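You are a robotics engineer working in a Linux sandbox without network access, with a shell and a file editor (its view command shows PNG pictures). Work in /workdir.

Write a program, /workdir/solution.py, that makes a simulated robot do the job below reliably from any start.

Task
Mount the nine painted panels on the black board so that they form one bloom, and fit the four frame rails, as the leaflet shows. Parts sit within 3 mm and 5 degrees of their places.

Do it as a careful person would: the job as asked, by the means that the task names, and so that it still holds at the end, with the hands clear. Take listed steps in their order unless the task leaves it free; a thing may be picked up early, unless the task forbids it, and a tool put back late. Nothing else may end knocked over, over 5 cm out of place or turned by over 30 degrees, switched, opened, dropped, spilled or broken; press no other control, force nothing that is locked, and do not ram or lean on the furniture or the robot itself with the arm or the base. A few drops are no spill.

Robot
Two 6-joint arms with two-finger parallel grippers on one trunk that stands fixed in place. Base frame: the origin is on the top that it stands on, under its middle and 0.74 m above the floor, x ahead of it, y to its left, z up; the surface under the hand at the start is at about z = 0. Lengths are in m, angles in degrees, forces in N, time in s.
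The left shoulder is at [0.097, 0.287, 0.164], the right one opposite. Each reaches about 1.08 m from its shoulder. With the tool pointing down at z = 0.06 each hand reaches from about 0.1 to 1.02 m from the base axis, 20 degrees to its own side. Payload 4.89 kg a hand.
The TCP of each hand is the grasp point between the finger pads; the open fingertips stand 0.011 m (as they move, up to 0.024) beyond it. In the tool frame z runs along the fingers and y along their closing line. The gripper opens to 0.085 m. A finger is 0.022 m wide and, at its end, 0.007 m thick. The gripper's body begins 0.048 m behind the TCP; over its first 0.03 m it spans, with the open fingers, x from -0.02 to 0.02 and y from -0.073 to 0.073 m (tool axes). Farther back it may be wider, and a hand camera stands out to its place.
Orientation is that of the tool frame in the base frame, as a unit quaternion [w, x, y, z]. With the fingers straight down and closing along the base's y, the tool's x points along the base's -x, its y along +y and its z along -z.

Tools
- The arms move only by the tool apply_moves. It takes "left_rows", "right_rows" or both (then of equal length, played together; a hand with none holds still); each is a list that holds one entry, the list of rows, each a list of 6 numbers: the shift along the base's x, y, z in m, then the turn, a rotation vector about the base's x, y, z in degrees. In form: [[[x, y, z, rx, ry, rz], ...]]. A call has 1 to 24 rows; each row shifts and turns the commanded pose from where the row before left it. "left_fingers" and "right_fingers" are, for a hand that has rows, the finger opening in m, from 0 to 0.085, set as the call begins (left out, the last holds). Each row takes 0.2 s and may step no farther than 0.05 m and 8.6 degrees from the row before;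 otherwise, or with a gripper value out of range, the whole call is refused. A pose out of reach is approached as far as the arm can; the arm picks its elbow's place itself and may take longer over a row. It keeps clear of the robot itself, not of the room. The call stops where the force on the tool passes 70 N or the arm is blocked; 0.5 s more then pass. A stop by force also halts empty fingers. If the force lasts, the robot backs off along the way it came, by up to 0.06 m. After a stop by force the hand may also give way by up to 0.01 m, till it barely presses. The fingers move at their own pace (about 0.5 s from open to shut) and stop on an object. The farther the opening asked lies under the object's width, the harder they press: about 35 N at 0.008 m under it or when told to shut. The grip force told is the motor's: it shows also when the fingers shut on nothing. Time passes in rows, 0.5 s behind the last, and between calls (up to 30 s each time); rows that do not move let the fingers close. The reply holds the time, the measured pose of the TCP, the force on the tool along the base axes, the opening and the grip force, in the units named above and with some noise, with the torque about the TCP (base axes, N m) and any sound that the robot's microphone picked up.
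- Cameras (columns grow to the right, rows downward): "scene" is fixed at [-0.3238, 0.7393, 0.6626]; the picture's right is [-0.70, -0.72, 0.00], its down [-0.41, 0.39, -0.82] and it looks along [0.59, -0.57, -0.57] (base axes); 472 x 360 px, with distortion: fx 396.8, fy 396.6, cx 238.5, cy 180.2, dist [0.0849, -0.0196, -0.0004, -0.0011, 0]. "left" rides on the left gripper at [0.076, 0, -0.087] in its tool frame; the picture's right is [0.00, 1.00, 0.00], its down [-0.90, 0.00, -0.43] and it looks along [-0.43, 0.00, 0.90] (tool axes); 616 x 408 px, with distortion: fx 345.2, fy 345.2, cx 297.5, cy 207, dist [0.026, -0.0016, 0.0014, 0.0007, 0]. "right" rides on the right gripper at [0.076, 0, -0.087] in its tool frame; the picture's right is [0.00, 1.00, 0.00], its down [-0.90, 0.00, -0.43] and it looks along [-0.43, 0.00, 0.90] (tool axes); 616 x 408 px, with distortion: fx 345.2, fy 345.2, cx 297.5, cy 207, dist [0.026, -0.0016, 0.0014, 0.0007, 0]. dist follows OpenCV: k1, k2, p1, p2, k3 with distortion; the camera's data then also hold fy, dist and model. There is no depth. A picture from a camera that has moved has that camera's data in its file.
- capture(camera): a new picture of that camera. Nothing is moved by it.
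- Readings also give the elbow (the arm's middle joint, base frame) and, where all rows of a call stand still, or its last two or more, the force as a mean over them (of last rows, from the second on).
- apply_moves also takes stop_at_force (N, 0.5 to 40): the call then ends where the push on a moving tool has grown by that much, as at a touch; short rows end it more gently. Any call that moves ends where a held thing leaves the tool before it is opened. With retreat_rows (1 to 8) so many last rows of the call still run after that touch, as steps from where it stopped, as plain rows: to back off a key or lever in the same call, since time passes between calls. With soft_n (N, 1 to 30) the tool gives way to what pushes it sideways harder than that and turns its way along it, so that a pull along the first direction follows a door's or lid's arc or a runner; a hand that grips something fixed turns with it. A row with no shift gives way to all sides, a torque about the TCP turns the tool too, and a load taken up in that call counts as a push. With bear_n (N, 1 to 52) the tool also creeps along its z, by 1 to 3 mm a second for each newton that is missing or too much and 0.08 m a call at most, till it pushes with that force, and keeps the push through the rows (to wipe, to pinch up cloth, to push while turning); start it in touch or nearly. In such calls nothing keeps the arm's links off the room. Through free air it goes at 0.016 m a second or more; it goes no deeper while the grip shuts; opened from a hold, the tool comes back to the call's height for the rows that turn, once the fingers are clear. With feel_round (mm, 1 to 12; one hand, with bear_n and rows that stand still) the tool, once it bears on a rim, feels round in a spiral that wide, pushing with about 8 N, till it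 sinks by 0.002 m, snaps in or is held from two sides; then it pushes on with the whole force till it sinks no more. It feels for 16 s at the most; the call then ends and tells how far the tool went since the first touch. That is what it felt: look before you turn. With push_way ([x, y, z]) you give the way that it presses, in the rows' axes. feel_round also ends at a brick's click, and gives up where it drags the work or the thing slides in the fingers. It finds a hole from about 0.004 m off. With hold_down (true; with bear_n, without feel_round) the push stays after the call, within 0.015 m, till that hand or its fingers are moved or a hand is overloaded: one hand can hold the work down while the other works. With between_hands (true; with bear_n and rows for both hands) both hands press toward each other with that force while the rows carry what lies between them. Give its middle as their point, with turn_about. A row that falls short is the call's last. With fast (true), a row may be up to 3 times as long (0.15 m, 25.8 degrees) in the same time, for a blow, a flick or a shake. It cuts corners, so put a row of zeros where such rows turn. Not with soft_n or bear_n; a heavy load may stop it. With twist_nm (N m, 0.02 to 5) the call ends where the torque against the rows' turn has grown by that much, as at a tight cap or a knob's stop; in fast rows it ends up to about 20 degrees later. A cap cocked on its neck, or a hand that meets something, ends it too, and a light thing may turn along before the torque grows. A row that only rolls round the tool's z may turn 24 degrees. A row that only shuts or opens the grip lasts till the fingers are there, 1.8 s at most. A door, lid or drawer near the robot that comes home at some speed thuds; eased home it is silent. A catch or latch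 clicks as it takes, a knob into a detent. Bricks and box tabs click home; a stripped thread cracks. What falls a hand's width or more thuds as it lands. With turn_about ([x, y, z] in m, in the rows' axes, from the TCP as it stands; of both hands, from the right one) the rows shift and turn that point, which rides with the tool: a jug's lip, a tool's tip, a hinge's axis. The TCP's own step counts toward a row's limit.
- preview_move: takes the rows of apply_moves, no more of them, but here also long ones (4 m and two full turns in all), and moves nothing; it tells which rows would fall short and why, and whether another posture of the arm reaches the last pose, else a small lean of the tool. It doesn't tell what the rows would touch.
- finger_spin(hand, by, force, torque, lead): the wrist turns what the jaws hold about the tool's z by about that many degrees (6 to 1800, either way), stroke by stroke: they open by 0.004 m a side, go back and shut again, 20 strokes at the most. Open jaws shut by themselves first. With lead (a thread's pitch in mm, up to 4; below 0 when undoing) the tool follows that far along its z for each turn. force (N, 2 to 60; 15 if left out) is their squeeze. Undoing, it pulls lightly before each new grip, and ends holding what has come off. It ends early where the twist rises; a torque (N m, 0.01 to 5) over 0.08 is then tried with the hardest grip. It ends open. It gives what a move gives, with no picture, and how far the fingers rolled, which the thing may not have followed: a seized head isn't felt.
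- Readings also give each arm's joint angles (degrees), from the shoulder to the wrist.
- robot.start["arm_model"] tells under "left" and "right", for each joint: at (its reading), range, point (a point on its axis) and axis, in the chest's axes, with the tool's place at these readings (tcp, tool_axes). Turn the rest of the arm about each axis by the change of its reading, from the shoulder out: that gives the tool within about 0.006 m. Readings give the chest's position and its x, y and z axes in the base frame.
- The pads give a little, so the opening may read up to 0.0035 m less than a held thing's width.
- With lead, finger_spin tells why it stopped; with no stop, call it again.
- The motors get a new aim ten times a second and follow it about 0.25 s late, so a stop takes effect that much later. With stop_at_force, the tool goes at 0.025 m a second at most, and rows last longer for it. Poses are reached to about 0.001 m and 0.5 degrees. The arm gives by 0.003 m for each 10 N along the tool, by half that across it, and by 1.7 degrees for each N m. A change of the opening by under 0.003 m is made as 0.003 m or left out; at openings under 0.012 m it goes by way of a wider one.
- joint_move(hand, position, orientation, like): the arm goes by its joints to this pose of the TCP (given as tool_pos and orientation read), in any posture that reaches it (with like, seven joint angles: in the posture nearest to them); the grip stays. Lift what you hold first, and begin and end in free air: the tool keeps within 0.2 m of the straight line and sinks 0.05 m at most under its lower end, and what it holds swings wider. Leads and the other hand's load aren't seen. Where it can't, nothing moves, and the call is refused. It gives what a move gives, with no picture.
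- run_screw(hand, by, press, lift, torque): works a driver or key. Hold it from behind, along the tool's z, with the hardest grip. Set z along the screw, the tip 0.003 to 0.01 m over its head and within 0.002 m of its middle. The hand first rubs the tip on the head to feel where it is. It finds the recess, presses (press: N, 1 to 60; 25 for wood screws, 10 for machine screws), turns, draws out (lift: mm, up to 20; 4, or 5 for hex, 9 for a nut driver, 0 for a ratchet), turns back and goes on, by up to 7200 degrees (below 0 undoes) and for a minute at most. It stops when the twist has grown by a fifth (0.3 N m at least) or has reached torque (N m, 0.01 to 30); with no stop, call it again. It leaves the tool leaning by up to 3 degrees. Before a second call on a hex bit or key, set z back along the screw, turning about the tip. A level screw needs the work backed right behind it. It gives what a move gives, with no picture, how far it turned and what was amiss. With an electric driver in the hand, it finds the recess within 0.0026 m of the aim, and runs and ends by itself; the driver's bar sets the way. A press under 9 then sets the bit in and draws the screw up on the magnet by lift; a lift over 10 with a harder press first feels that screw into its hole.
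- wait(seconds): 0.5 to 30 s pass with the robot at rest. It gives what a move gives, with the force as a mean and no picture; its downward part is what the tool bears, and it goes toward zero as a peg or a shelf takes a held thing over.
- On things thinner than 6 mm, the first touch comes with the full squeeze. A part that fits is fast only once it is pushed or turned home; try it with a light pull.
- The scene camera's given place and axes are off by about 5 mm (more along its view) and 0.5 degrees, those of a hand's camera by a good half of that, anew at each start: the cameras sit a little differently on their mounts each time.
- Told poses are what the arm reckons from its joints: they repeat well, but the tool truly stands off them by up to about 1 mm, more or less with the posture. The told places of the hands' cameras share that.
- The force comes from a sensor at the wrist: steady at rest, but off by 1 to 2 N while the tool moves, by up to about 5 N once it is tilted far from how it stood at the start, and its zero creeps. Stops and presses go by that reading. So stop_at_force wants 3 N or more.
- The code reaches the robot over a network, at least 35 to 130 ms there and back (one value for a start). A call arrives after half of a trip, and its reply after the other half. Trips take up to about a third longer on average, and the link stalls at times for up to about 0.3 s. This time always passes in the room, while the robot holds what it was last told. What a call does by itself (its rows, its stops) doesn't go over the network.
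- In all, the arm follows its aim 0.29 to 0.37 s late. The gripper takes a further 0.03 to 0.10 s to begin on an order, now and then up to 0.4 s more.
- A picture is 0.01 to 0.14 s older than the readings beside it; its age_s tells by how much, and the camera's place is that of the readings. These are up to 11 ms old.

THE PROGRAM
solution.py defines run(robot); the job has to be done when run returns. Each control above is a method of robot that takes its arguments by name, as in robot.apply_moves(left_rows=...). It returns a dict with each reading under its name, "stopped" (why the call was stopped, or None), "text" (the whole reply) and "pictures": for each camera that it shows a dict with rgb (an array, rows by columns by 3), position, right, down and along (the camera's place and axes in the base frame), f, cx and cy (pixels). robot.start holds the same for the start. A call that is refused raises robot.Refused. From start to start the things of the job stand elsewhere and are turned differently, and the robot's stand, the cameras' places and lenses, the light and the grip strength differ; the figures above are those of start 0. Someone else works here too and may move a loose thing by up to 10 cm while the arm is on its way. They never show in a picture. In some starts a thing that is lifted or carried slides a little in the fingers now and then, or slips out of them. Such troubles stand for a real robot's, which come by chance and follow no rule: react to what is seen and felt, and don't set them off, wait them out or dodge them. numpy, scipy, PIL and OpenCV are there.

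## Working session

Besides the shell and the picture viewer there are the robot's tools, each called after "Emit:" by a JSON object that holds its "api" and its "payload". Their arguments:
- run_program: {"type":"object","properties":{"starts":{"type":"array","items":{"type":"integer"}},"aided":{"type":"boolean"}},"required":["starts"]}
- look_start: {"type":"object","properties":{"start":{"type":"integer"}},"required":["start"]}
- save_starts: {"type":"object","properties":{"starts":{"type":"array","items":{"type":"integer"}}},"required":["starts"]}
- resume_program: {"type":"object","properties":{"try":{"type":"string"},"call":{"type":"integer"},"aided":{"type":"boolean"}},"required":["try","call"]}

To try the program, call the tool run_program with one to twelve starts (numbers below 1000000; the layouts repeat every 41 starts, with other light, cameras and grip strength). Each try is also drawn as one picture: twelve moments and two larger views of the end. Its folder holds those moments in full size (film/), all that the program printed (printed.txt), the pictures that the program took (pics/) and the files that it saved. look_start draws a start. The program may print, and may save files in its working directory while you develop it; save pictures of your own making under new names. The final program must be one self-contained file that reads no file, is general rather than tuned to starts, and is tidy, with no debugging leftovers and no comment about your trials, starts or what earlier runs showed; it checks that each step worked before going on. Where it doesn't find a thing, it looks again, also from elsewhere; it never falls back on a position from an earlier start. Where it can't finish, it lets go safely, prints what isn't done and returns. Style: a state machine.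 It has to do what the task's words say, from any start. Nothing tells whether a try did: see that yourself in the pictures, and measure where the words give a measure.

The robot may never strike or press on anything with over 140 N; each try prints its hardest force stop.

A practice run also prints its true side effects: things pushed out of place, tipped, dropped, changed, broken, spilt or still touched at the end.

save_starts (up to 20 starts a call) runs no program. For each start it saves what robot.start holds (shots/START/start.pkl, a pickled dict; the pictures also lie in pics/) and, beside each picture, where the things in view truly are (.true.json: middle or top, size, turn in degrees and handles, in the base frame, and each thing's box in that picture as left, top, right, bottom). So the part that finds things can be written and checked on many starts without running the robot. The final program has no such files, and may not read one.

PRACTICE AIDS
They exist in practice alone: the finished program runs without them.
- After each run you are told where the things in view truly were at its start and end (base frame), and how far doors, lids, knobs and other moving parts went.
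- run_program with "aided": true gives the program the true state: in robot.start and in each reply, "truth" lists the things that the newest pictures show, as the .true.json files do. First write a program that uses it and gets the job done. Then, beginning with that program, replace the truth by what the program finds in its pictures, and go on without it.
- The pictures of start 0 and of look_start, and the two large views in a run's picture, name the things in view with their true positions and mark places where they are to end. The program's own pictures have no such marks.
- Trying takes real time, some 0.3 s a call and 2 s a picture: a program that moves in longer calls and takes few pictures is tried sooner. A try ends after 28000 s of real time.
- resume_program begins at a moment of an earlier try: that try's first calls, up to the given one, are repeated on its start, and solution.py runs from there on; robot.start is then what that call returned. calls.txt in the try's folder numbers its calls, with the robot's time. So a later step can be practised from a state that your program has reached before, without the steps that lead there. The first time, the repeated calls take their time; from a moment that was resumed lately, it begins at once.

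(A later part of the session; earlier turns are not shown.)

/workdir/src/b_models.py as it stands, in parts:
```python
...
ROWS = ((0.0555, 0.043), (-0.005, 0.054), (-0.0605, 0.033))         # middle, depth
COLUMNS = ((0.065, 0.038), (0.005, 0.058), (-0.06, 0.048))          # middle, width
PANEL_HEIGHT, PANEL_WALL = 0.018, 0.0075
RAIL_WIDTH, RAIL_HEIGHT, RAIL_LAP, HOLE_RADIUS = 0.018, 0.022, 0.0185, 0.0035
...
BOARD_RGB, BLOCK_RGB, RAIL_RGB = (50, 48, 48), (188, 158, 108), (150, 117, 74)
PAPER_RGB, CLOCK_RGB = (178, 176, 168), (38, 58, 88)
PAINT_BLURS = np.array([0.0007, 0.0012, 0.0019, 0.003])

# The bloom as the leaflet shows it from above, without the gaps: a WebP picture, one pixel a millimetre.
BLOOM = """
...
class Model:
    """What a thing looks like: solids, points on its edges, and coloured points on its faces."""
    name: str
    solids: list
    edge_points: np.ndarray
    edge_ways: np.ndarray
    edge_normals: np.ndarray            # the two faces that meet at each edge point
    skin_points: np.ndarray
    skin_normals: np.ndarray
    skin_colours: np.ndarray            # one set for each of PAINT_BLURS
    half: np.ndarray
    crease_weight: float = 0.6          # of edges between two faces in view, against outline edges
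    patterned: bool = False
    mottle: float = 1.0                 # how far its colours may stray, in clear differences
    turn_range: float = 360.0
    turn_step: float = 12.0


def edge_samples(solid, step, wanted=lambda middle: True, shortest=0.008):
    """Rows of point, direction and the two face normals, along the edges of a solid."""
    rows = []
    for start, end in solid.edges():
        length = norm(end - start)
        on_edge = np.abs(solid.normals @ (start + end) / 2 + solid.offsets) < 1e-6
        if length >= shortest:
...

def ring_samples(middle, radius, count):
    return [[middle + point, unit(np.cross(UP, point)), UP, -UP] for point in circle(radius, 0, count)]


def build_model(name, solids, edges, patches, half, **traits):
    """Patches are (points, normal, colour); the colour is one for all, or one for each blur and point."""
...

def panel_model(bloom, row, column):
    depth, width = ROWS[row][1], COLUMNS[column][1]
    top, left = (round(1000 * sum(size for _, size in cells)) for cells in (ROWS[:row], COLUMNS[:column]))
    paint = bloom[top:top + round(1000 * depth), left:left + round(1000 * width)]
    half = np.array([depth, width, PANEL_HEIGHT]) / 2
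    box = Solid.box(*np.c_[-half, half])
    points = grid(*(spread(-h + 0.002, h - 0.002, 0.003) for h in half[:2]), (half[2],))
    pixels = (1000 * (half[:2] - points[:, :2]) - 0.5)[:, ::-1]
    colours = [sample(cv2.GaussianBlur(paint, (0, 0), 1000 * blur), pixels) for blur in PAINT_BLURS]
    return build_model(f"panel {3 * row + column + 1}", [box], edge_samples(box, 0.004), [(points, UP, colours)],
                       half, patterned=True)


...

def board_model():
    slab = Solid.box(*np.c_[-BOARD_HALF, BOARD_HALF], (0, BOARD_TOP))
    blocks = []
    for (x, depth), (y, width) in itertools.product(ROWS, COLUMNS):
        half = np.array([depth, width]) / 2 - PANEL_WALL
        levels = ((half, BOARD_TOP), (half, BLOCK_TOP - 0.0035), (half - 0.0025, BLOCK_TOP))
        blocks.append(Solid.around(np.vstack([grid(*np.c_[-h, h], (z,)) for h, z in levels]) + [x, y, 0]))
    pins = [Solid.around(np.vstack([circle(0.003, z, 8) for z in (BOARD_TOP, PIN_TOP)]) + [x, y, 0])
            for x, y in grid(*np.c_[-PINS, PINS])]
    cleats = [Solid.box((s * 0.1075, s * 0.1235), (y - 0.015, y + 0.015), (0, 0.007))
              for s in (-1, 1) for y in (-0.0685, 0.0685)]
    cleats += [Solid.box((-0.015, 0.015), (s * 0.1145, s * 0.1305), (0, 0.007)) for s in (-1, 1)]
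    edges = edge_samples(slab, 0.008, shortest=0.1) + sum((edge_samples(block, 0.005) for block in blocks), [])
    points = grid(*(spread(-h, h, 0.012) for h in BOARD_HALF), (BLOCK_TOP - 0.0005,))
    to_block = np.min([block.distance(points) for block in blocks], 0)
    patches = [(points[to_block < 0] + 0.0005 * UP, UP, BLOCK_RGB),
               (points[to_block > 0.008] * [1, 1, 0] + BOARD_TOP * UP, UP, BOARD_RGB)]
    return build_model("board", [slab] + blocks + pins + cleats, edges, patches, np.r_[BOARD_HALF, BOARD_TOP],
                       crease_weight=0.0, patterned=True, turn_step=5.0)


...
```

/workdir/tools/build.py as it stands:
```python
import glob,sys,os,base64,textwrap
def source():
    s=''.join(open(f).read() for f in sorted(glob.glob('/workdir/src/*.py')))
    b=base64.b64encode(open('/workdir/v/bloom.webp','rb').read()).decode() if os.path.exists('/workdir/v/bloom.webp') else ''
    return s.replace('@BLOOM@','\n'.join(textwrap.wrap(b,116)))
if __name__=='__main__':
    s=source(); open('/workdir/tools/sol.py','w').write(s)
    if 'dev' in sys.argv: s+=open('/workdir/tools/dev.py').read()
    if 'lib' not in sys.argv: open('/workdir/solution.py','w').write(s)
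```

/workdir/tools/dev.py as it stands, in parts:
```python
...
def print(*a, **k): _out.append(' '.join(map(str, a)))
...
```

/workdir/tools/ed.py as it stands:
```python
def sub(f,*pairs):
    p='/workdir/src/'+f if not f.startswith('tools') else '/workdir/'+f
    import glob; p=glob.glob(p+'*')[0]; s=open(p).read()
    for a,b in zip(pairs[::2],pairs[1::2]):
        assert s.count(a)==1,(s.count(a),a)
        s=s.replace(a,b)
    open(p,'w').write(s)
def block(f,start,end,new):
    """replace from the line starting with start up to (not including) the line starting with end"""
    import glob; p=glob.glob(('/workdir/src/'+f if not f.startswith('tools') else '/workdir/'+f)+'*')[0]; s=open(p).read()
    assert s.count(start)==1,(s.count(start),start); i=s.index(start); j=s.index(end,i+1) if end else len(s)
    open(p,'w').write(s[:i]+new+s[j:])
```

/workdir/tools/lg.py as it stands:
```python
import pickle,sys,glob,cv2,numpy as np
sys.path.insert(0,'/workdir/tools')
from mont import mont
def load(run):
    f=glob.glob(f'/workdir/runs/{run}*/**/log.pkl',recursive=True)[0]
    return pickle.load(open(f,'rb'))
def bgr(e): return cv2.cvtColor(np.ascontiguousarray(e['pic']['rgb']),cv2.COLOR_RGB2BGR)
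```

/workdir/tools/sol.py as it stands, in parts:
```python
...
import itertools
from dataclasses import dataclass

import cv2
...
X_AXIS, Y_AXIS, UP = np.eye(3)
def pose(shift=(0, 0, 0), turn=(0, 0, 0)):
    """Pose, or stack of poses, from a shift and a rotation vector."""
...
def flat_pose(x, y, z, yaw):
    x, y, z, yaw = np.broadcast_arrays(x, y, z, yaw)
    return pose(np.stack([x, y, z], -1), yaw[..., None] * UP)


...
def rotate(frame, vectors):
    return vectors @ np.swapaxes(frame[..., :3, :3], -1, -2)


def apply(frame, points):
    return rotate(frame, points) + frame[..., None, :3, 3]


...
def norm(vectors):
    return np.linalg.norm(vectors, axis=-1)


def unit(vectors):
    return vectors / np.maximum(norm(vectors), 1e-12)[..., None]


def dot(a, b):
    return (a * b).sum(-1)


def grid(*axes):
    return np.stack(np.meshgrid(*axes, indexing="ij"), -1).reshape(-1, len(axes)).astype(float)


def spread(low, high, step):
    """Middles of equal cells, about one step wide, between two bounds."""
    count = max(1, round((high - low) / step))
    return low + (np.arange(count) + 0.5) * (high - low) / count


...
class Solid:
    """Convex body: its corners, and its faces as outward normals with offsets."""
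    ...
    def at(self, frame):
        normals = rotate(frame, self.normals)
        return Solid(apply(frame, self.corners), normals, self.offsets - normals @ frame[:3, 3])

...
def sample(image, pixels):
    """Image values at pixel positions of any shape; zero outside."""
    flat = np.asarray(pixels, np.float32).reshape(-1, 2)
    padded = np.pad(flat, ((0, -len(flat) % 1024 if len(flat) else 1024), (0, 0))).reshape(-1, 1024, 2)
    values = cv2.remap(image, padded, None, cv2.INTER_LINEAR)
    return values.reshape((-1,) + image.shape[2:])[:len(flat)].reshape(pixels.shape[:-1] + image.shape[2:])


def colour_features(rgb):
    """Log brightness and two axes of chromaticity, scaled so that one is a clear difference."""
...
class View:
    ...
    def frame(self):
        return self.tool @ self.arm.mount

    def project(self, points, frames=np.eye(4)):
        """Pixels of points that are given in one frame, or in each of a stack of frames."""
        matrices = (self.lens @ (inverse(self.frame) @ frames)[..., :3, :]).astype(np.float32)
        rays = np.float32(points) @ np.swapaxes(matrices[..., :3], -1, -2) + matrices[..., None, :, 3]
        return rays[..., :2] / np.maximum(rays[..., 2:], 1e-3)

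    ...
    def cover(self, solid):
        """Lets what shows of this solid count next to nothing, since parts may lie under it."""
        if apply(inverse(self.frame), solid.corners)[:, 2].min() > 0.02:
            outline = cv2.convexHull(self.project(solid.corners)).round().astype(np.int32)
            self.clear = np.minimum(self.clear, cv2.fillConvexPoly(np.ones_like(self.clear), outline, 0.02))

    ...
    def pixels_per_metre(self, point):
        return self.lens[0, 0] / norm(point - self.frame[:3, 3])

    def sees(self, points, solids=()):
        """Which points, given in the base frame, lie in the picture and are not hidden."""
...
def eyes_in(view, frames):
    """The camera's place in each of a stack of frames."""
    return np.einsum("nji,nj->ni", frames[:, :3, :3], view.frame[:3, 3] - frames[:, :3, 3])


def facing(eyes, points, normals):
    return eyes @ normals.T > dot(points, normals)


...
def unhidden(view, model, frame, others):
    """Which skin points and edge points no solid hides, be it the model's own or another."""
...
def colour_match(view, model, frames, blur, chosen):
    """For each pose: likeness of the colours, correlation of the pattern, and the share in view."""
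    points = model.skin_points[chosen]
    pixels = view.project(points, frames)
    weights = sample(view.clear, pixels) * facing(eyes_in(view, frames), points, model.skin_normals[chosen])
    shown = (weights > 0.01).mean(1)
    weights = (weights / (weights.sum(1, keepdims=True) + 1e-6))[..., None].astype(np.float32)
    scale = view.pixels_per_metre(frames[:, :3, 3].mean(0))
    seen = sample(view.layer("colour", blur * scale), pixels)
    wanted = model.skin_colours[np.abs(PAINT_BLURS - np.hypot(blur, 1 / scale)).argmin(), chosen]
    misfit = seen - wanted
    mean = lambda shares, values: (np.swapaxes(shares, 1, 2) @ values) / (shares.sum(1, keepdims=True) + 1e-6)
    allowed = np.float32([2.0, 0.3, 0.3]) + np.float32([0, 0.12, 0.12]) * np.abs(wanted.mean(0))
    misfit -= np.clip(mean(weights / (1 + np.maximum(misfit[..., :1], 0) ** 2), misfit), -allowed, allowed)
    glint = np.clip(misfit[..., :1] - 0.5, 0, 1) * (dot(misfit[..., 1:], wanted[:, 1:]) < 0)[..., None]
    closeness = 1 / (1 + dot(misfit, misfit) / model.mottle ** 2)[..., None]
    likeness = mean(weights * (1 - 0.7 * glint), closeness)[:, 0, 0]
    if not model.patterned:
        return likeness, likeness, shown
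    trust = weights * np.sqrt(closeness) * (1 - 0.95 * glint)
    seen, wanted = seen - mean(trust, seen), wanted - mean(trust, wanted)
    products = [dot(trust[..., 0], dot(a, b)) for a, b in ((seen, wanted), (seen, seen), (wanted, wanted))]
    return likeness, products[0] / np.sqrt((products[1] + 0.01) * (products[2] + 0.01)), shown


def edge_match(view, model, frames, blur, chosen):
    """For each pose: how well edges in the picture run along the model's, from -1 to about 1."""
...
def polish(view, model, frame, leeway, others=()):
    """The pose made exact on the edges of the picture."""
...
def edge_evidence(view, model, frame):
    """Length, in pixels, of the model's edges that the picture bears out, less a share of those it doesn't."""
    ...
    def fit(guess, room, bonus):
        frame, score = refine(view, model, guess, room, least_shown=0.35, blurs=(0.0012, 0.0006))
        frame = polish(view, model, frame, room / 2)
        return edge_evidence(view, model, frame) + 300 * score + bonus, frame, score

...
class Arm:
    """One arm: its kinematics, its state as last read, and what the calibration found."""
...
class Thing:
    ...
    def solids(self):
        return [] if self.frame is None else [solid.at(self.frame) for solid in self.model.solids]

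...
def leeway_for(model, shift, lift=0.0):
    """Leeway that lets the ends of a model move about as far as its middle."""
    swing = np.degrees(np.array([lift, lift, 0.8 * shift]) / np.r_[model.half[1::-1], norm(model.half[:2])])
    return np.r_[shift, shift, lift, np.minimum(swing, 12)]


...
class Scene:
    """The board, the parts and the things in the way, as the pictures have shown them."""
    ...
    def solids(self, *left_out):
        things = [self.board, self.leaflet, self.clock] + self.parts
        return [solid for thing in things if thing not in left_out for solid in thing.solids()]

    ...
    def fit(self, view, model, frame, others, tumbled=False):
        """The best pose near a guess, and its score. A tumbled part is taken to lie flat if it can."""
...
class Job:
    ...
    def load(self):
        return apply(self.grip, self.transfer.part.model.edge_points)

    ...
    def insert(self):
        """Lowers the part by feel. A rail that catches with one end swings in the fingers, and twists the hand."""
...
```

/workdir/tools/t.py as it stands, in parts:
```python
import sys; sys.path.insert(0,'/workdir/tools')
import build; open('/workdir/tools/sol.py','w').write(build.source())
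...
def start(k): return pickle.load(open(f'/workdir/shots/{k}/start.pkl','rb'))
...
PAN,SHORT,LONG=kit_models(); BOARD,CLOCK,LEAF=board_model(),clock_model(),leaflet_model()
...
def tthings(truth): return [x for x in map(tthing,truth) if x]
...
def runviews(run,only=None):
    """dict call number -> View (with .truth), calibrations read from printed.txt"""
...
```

View /workdir/v/a.png

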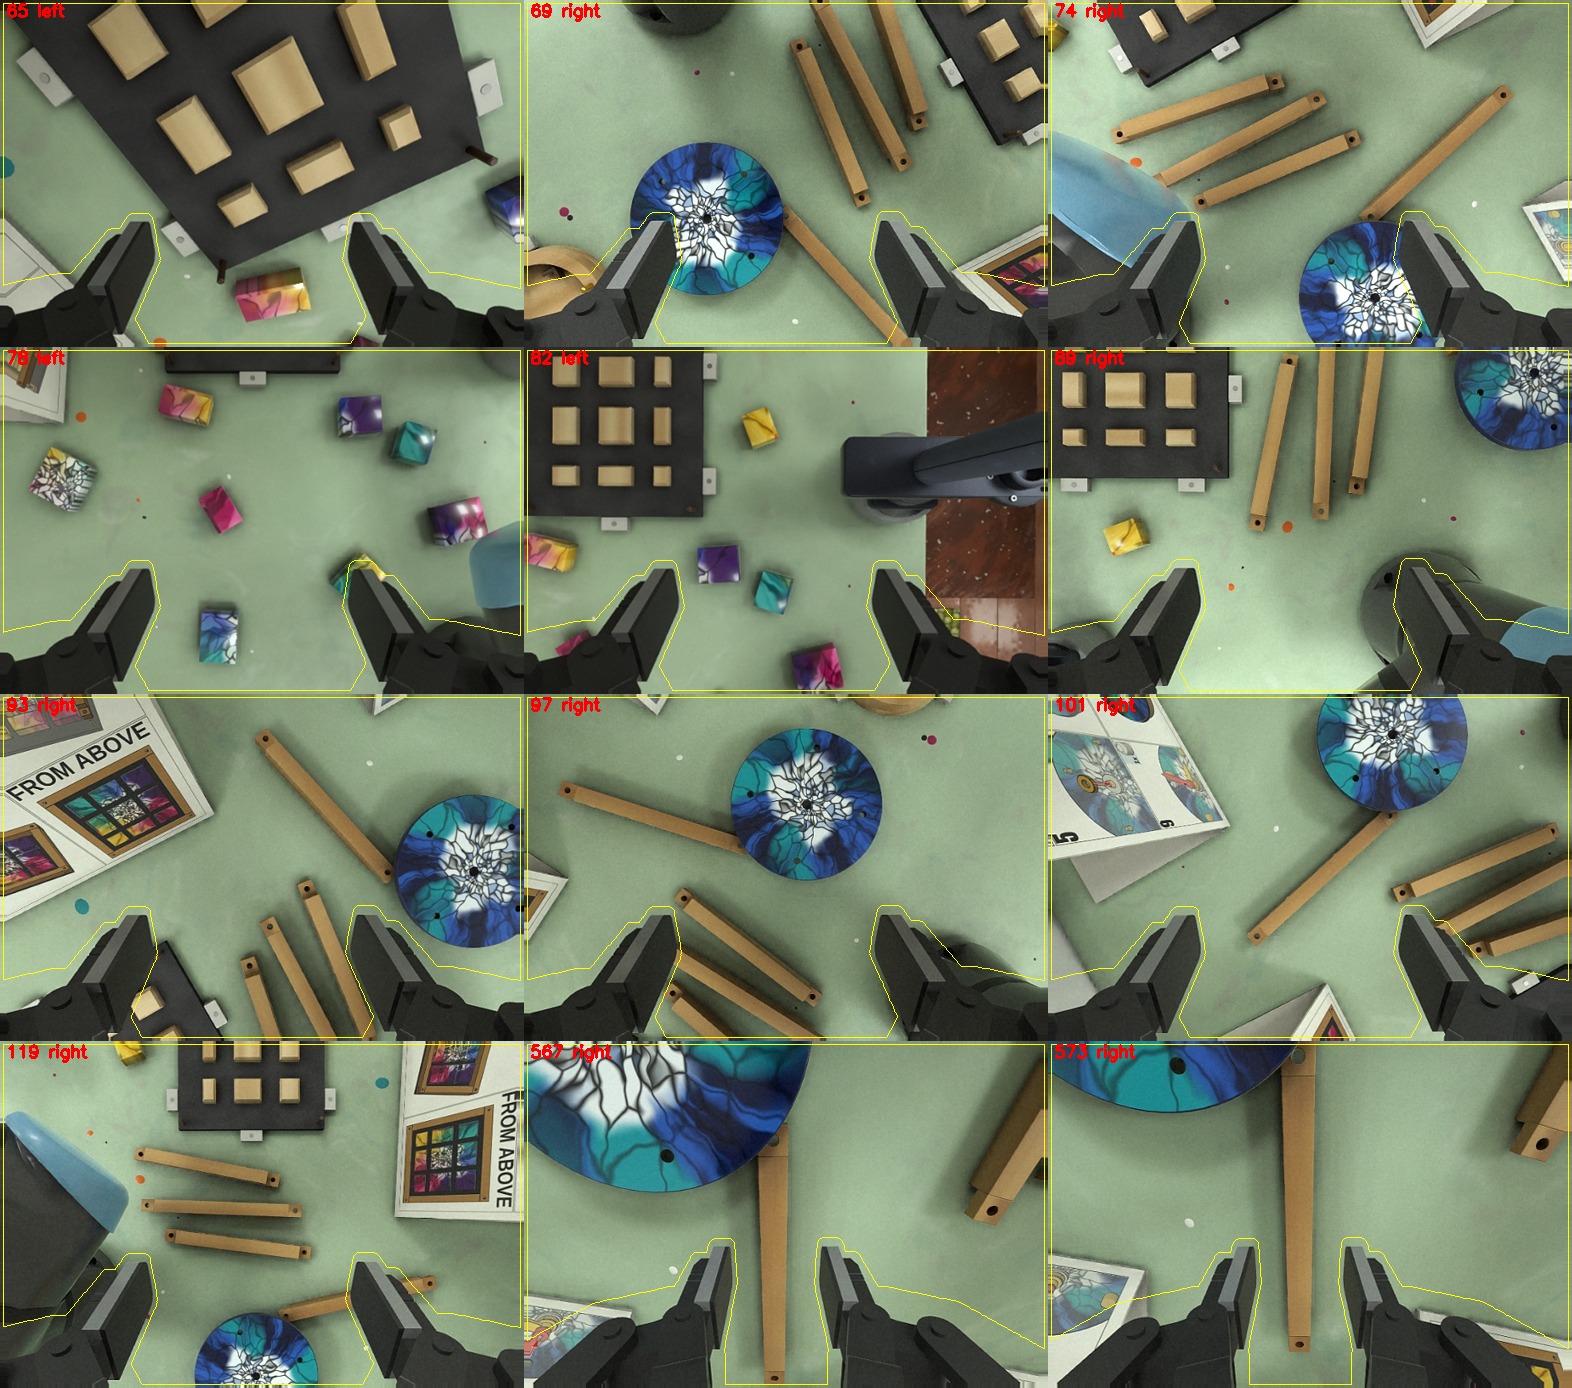

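```bash
cd /workdir && cat tools/replay.py; cat > tools/kinds.py <<'E'
from t import *
import sys
sc=Scene([Arm(h,start(0)) for h in('left','right')]); out=[]
for d in sorted(glob.glob('/workdir/runs/02[23]*'))[int(sys.argv[1])::2]:
    run=d.split('/')[-1]; V=runviews(run); cnt=0
    for v in V.values():
        TT=tthings(v.truth or []); clock=[f for m,f in TT if m is CLOCK]
        if clock: v.cover(CLOCK.solids[0].at(clock[0]))
        for m,f in TT:
            if m not in(SHORT,LONG) or abs(f[2,3]-.011)>.001: continue
            others=[s.at(g) for mm,g in TT if g is not f for s in mm.solids]
            if v.sees(apply(f,m.skin_points),others).mean()<.75 or norm(f[:3,3]-v.frame[:3,3])>.65: continue
            r=[]
            for mm in (m,SHORT if m is LONG else LONG):
                g,s=sc.fit(v,mm,f,others); g2=polish(v,mm,g,leeway_for(mm,.002)+[0,0,.0002,0,0,0],others)
                ch=unhidden(v,mm,g2,others)[1]; ends=ch[np.abs(mm.edge_points[ch,0])>mm.half[0]-1.3*RAIL_LAP]
                r+=[s,edge_evidence(v,mm,g2),edge_match(v,mm,g2[None],.0005,ends)[0] if len(ends) else 0]
            endsin=[v.sees(apply(f,m.edge_points[s*m.edge_points[:,0]>m.half[0]-.02]),others).mean() for s in(-1,1)]
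            out.append((run,v.n,m.name,v.pixels_per_metre(f[:3,3]),*endsin,*r))
pickle.dump(out,open(f'/workdir/v/kinds{sys.argv[1]}.pkl','wb'))
E
export OMP_NUM_THREADS=1; cd tools; (timeout 560 python3 kinds.py 0 & sleep 2; timeout 560 python3 kinds.py 1; wait); ls -la ../v/kinds*
```

```text
# replay a logged run through the current code up to call N (code must make the same calls); returns the Job
from t import *
import sol,os
class End(BaseException): pass
class Rep:
    class Refused(Exception): pass
    def __init__(s,run,n):
        s.start,s.log=pickle.load(open(glob.glob(f'/workdir/runs/{run}*')[0]+'/log.pkl','rb')); s.n=0; s.end=n
    def __getattr__(s,name):
        if name.startswith('__'): raise AttributeError
        def call(**kw):
            if s.n>=s.end: raise End
            n,k,e=s.log[s.n]; s.n+=1
            if n!=name: print('DIVERGED',s.n,n,name); raise End
            return unpack(e)
        return call
def replay(run,n,cache=True):
    p=f'/tmp/job_{run}_{n}.pkl'
    if cache and os.path.exists(p): return pickle.load(open(p,'rb'))
    R=Rep(run,n); J=Job(R)
    try: J.run()
    except End: pass
    J.robot=J.hands.robot=None; pickle.dump(J,open(p,'wb')); return J
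-rw-r--r-- 1 agent agent 51259 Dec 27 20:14 ../v/kinds0.pkl
-rw-r--r-- 1 agent agent 62663 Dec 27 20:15 ../v/kinds1.pkl
```

```bash
cd /workdir && cat > tools/x.py <<'E'
import pickle,numpy as np
np.set_printoptions(precision=2,suppress=True,linewidth=170)
O=sum((pickle.load(open(f'/workdir/v/kinds{k}.pkl','rb')) for k in(0,1)),[])
A=np.array([o[3:] for o in O]); long=np.array([o[2]=='long rail' for o in O])
both=A[:,1:3].min(1)>.9; one=(A[:,1:3].max(1)>.9)&~both
print(len(O),both.sum(),one.sum())
for nm,sel in(('both',both),('one',one),('none',~both&~one)):
  for kn,ks in(('long',long),('short',~long)):
    s=sel&ks
    if s.any():
      print(nm,kn,s.sum())
      for j,n in enumerate(('score','evid','ends')):
        d=A[s,3+j]-A[s,6+j]; print('   ',n,'wrong',(d<0).sum(),np.percentile(d,[0,2,10,50]))
      print('    true score',np.percentile(A[s,3],[0,2,10,50]),'false',np.percentile(A[s,6],[50,90,98,100]))
for o in O:
    if o[0].endswith('440') and o[1]<125 and o[2]=='long rail': print(o[1],np.array(o[3:]))
E
python3 tools/x.py
```

```text
623 338 232
both long 156
    score wrong 2 [-0.2   0.04  0.16  0.26]
    evid wrong 0 [ 36.2   52.59  68.25 115.79]
    ends wrong 0 [0.16 0.18 0.23 0.3 ]
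    true score [0.47 0.5  0.83 0.88] false [0.6  0.72 0.75 0.77]
both short 182
    score wrong 0 [0.01 0.29 0.32 0.4 ]
    evid wrong 0 [ 50.19  64.01  78.35 119.6 ]
    ends wrong 4 [-0.13  0.    0.22  0.41]
    true score [0.48 0.71 0.77 0.84] false [0.44 0.48 0.51 0.52]
one long 128
    score wrong 26 [-0.33 -0.25 -0.07  0.04]
    evid wrong 5 [-9.12 -1.41 35.29 94.15]
    ends wrong 0 [0.02 0.06 0.12 0.39]
    true score [0.36 0.44 0.47 0.5 ] false [0.46 0.66 0.78 0.85]
one short 104
    score wrong 5 [-0.01 -0.    0.01  0.04]
    evid wrong 1 [-12.82   7.72  34.83  78.46]
    ends wrong 3 [-0.25  0.    0.1   0.21]
    true score [0.37 0.38 0.46 0.49] false [0.45 0.49 0.51 0.53]
none long 26
    score wrong 7 [-0.04 -0.04 -0.03  0.03]
    evid wrong 5 [-8.52 -7.71 -5.42 22.86]
    ends wrong 7 [-0.59 -0.53 -0.26  0.32]
    true score [0.44 0.45 0.47 0.5 ] false [0.47 0.51 0.52 0.52]
none short 27
    score wrong 1 [-0.    0.    0.02  0.03]
    evid wrong 7 [-24.93 -17.3   -9.42   5.8 ]
    ends wrong 4 [-0.27 -0.15 -0.01  0.31]
    true score [0.39 0.41 0.48 0.5 ] false [0.48 0.5  0.51 0.51]
10 [583.66   0.61   1.     0.49 317.86   0.65   0.42 249.13   0.25]
61 [1180.08    1.      0.      0.47  437.17    0.78    0.46  369.18    0.24]
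69 [905.81   1.     0.46   0.5  392.3    0.79   0.42 257.25   0.08]
69 [901.35   0.61   0.03   0.5  333.09   0.77   0.48 310.12   0.45]
74 [954.41   1.     0.18   0.45 413.99   0.49   0.45 308.25   0.39]
74 [889.28   0.7    1.     0.5  471.76   0.73   0.55 363.84   0.25]
89 [931.65   0.     1.     0.5  367.4    0.71   0.49 368.27   0.62]
93 [935.42   0.84   1.     0.84 490.3    0.76   0.54 167.33   0.39]
97 [890.08   0.04   0.29   0.49 288.04   0.61   0.44 265.3    0.14]
97 [896.64   0.54   1.     0.86 478.23   0.82   0.74 450.66   0.59]
101 [968.64   0.74   1.     0.84 422.33   0.79   0.73 375.3    0.62]
105 [964.28   1.     1.     0.91 516.68   0.83   0.73 441.05   0.6 ]
105 [854.79   0.76   1.     0.73 491.12   0.69   0.47 398.02   0.21]
115 [969.64   0.74   1.     0.86 432.43   0.79   0.74 373.15   0.62]
119 [803.05   1.     1.     0.9  266.7    0.81   0.69 230.5    0.5 ]
```

```bash
cd /workdir && cp -r src /tmp/src_before_rests && cat > tools/x.py <<'E'
from t import *
# colours of vertical faces against the top's edge colours, for upright panels seen at a slant; and the rim of panel 7
import collections
picture = cv2.imdecode(np.frombuffer(base64.b64decode(BLOOM), np.uint8), cv2.IMREAD_COLOR)[..., ::-1].astype(np.float32)
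R=collections.defaultdict(list)
for run in ('023_start436','023_start440','022_start410','022_start416','022_start420'):
    V=runviews(run,range(0,200))
    for v in V.values():
        TT=tthings([t for t in v.truth or [] if t.get('tilt',0)==0])
        for m,f in TT:
            if m in(BOARD,CLOCK,LEAF) or f[2,3]>.012 or norm(f[:3,3]-v.frame[:3,3])>.35: continue
            others=[s.at(g) for mm,g in TT if g is not f for s in mm.solids]
            for ax,s in itertools.product((0,1),(-1,1)):
                if not m.patterned and ax==0: continue
                n=np.eye(3)[ax]*s; e=eyes_in(v,f[None])[0]
                if unit(e-n*m.half)@n<.4: continue
                a=np.linspace(-.7,.7,9)[:,None]*np.eye(3)[1-ax]*m.half
                side=apply(f,a+n*m.half); top=apply(f,a+n*(m.half-.002)+UP*m.half)
                if v.sees(side,others).all() and v.sees(top,others).all():
                    c=[np.median(sample(v.rgb*v.balance,v.project(p)),0) for p in(side,top)]
                    R[m.patterned].append(np.r_[c[0].sum()/c[1].sum(),colour_features(c[0])-colour_features(c[1])])
for k in R: print(k,len(R[k]),np.percentile(R[k],[10,50,90],0))
E
cd tools && python3 x.py
```

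```text
True 84 [[ 0.441 -2.321 -0.953 -0.702]
 [ 0.593 -1.479 -0.344  0.19 ]
 [ 0.833 -0.537  0.381  1.025]]
False 2 [[ 0.634 -1.318 -0.265  0.047]
 [ 0.659 -1.206 -0.23   0.084]
 [ 0.683 -1.095 -0.195  0.122]]
```

```bash
cd /workdir && cat > /tmp/e.py <<'E'
import sys; sys.path.insert(0,'/workdir/tools')
from ed import *
sub('a_', "from dataclasses import dataclass\n", "from dataclasses import dataclass, field\n")
sub('b_', """    turn_range: float = 360.0
    turn_step: float = 12.0
""", """    turn_range: float = 360.0
    turn_step: float = 12.0
    tipped: list = ()                   # models of the same part on its sides and on its face
    upright: "Model" = None             # for one of those: the part's usual model, and the turn away from it
    turn: np.ndarray = None

    @property
    def kind(self):
        return self.upright or self
""",
"""def ring_samples(middle, radius, count):""", """def ring_samples(middle, radius, count):""",
"""PAINT_BLURS = np.array([0.0007, 0.0012, 0.0019, 0.003])
""", """SHADE = 0.62                            # how bright a face is that stands upright
PAINT_BLURS = np.array([0.0007, 0.0012, 0.0019, 0.003])
""")
block('b_', "def panel_model(", "def board_model(", '''def tipped_model(model, turn, edges, patches, **traits):
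    """A part's model after a turn onto another face. The edges and patches are those of all its faces."""
    turn = pose(turn=turn).round()
    patches = [(rotate(turn, points), rotate(turn, normal), np.multiply(colour, 1 if normal @ turn[2, :3] else SHADE))
               for points, normal, colour in patches if normal @ turn[2, :3] >= 0]
    return build_model(model.name, [solid.at(turn) for solid in model.solids], rotate(turn, np.array(edges)), patches,
                       np.abs(rotate(turn, model.half)), upright=model, turn=turn, **traits)


def panel_model(bloom, row, column):
    """A box with a pocket underneath. The paint at the rim of its face runs down its sides."""
    depth, width = ROWS[row][1], COLUMNS[column][1]
    top, left = (round(1000 * sum(size for _, size in cells)) for cells in (ROWS[:row], COLUMNS[:column]))
    paint = bloom[top:top + round(1000 * depth), left:left + round(1000 * width)]
    half = np.array([depth, width, PANEL_HEIGHT]) / 2
    box = Solid.box(*np.c_[-half, half])

    def face(normal):
        points = grid(*((n * h,) if n else spread(-h + 0.002, h - 0.002, 0.003) for n, h in zip(normal, half)))
        pixels = np.clip((1000 * (half[:2] - points[:, :2]) - 0.5)[:, ::-1], 1, np.array(paint.shape[1::-1]) - 2)
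        return points, normal, [sample(cv2.GaussianBlur(paint, (0, 0), 1000 * blur), pixels) for blur in PAINT_BLURS]

    edges = edge_samples(box, 0.004)
    model = build_model(f"panel {3 * row + column + 1}", [box], edges, [face(UP)], half, patterned=True)
    inner, back = half - [PANEL_WALL, PANEL_WALL, 0], face(-UP)[0]
    edges += edge_samples(Solid.box(*np.c_[-inner, inner]), 0.004, lambda point: point[2] < 1e-4 - half[2])
    patches = [face(normal) for normal in (UP, X_AXIS, -X_AXIS, Y_AXIS, -Y_AXIS)]
    patches.append((back[(np.abs(back) > inner + 0.001).any(1)], -UP, BLOCK_RGB))
    turns = (90 * X_AXIS, -90 * X_AXIS, 90 * Y_AXIS, -90 * Y_AXIS, 180 * X_AXIS)
    model.tipped = [tipped_model(model, turn, edges, patches, patterned=True) for turn in turns]
    return model


def rail_model(name, length, tabs_up):
    """A bar with half-lapped ends; its tabs lie at the top or at the bottom."""
    half = np.array([length, RAIL_WIDTH, RAIL_HEIGHT]) / 2
    shoulder, sides = half[0] - RAIL_LAP, (-half[1], half[1])
    tab_faces = {1: half[2] * tabs_up, -1: -half[2] * (not tabs_up)}        # heights of their tops and bottoms
    body = Solid.box((-shoulder, shoulder), sides, (-half[2], half[2]))
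    tabs = Solid.box((-half[0], half[0]), sides, list(tab_faces.values()))
    edges = edge_samples(body, 0.006, lambda p: abs(p[0]) < shoulder - 1e-4)
    edges += edge_samples(body, 0.002, lambda p: abs(p[0]) > shoulder - 1e-4 and (p[2] > 0) != tabs_up)
    edges += edge_samples(tabs, 0.002, lambda p: abs(p[0]) > shoulder)
    along, ends = spread(-shoulder, shoulder, 0.008), np.outer((-1, 1), half[0] - np.array([0.003, 0.014])).ravel()

    def holes(side):
        middles = grid((0.009 - half[0], half[0] - 0.009), (0,), (tab_faces[side],))
        return sum((ring_samples(middle, HOLE_RADIUS, 14) for middle in middles), [])

    def face(side):
        points = [grid(along, (-0.005, 0, 0.005), (side * half[2],)), grid(ends, (-0.006, 0.006), (tab_faces[side],))]
        return np.vstack(points), side * UP, RAIL_RGB

    def flank(side):
        points = [grid(along, (side * half[1],), (-0.007, 0, 0.007)),
                  grid(ends, (side * half[1],), tab_faces[-1] + np.array([0.003, 0.008]))]
        return np.vstack(points), side * Y_AXIS, RAIL_RGB

    traits = dict(turn_range=180.0, turn_step=3.0)
    model = build_model(name, [body, tabs], edges + holes(1), [face(1)], half, **traits)
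    model.tipped = [tipped_model(model, 90 * side * X_AXIS, edges, [flank(side)], **traits) for side in (-1, 1)]
    model.tipped.append(tipped_model(model, 180 * X_AXIS, edges + holes(-1), [face(-1)], **traits))
    return model


''')
sub('c_', """    weights = sample(view.clear, pixels) * facing(eyes_in(view, frames), points, model.skin_normals[chosen])
    shown = (weights > 0.01).mean(1)
""", """    squareness = np.clip(dot(unit(eyes_in(view, frames)[:, None] - points), model.skin_normals[chosen]) / 0.3, 0, 1)
    weights = sample(view.clear, pixels)
    shown = dot(weights > 0.01, squareness) / np.maximum(squareness.sum(1), 0.08 * len(points))
    weights = weights * squareness
""")
E
python3 /tmp/e.py && grep -n "facing(" src/*.py && cat > tools/x.py <<'E'
from t import *
sc=Scene([Arm(h,start(0)) for h in('left','right')])
V=runviews('023_start436',range(88,180)); m0=PAN[2,0]; ims=[]
for m in m0.tipped: print(m.half,len(m.skin_points),len(m.edge_points))
for v in V.values():
    if not v.sees(np.array([[.238,.203,.038]])).all(): continue
    res=[]
    for k,m in enumerate(m0.tipped):
        for y in (44,134,224,314):
            f,s=sc.fit(v,m,flat_pose(.238,.203,m.half[2],y),[])
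            ch=unhidden(v,m,f,[]); l,p,sh=colour_match(v,m,f[None],.0008,ch[0]); e=edge_match(v,m,f[None],.0008,ch[1])
            res.append((round(s,2),k,y,np.r_[l,p,e,sh].round(2).tolist(),round(edge_evidence(v,m,polish(v,m,f,leeway_for(m,.002))))))
    res.sort(reverse=True); print(v.n,round(v.pixels_per_metre(np.array([.238,.203,.02]))),res[:3])
E
cd tools && python3 x.py | sed 's/np.float64//g'
```

```text
src/c_vision.py:129:def facing(eyes, points, normals):
src/c_vision.py:134:    first, second = (facing(eyes, model.edge_points, model.edge_normals[:, i]) for i in (0, 1))
[0.017 0.009 0.019] 326 102
[0.017 0.009 0.019] 326 102
[0.009 0.019 0.017] 321 102
[0.009 0.019 0.017] 321 102
[0.017 0.019 0.009] 266 102
94 1397 [(0.87, 0, 134, [0.86, 0.87, 0.86, 1.0], 106), (0.73, 2, 224, [0.72, 0.74, 0.72, 1.0], 49), (0.64, 1, 314, [0.71, 0.34, 0.82, 1.0], 106)]
98 1396 [(0.9, 0, 134, [0.89, 0.89, 0.91, 1.0], 91), (0.87, 0, 44, [0.87, 0.9, 0.9, 1.0], 105), (0.71, 2, 224, [0.71, 0.72, 0.71, 1.0], 47)]
102 1353 [(0.62, 1, 314, [0.58, 0.54, 0.7, 1.0], 111), (0.6, 2, 224, [0.6, 0.75, 0.47, 1.0], 36), (0.59, 0, 134, [0.52, 0.54, 0.69, 1.0], 110)]
111 1306 [(0.77, 0, 134, [0.69, 0.85, 0.79, 1.0], 172), (0.75, 1, 314, [0.7, 0.8, 0.78, 1.0], 171), (0.65, 3, 224, [0.61, 0.71, 0.62, 1.0], 81)]
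115 1332 [(0.74, 0, 134, [0.65, 0.82, 0.77, 1.0], 140), (0.72, 1, 314, [0.64, 0.79, 0.76, 1.0], 137), (0.63, 3, 224, [0.59, 0.75, 0.6, 1.0], 93)]
119 1238 [(0.74, 0, 134, [0.63, 0.71, 0.89, 0.84], 174), (0.73, 3, 224, [0.74, 0.63, 0.9, 0.84], 191), (0.7, 0, 314, [0.68, 0.57, 0.83, 0.87], 123)]
123 1236 [(0.86, 0, 134, [0.83, 0.93, 0.83, 0.87], 146), (0.82, 1, 314, [0.77, 0.89, 0.83, 0.87], 145), (0.7, 3, 224, [0.64, 0.81, 0.66, 0.85], 119)]
127 1237 [(0.69, 0, 134, [0.6, 0.66, 0.79, 1.0], 119), (0.67, 1, 314, [0.6, 0.57, 0.79, 1.0], 118), (0.6, 3, 224, [0.57, 0.52, 0.64, 1.0], 93)]
131 1230 [(0.77, 0, 134, [0.68, 0.88, 0.76, 0.85], 82), (0.76, 2, 224, [0.72, 0.87, 0.85, 0.81], 101), (0.67, 1, 314, [0.54, 0.66, 0.79, 0.87], 80)]
```

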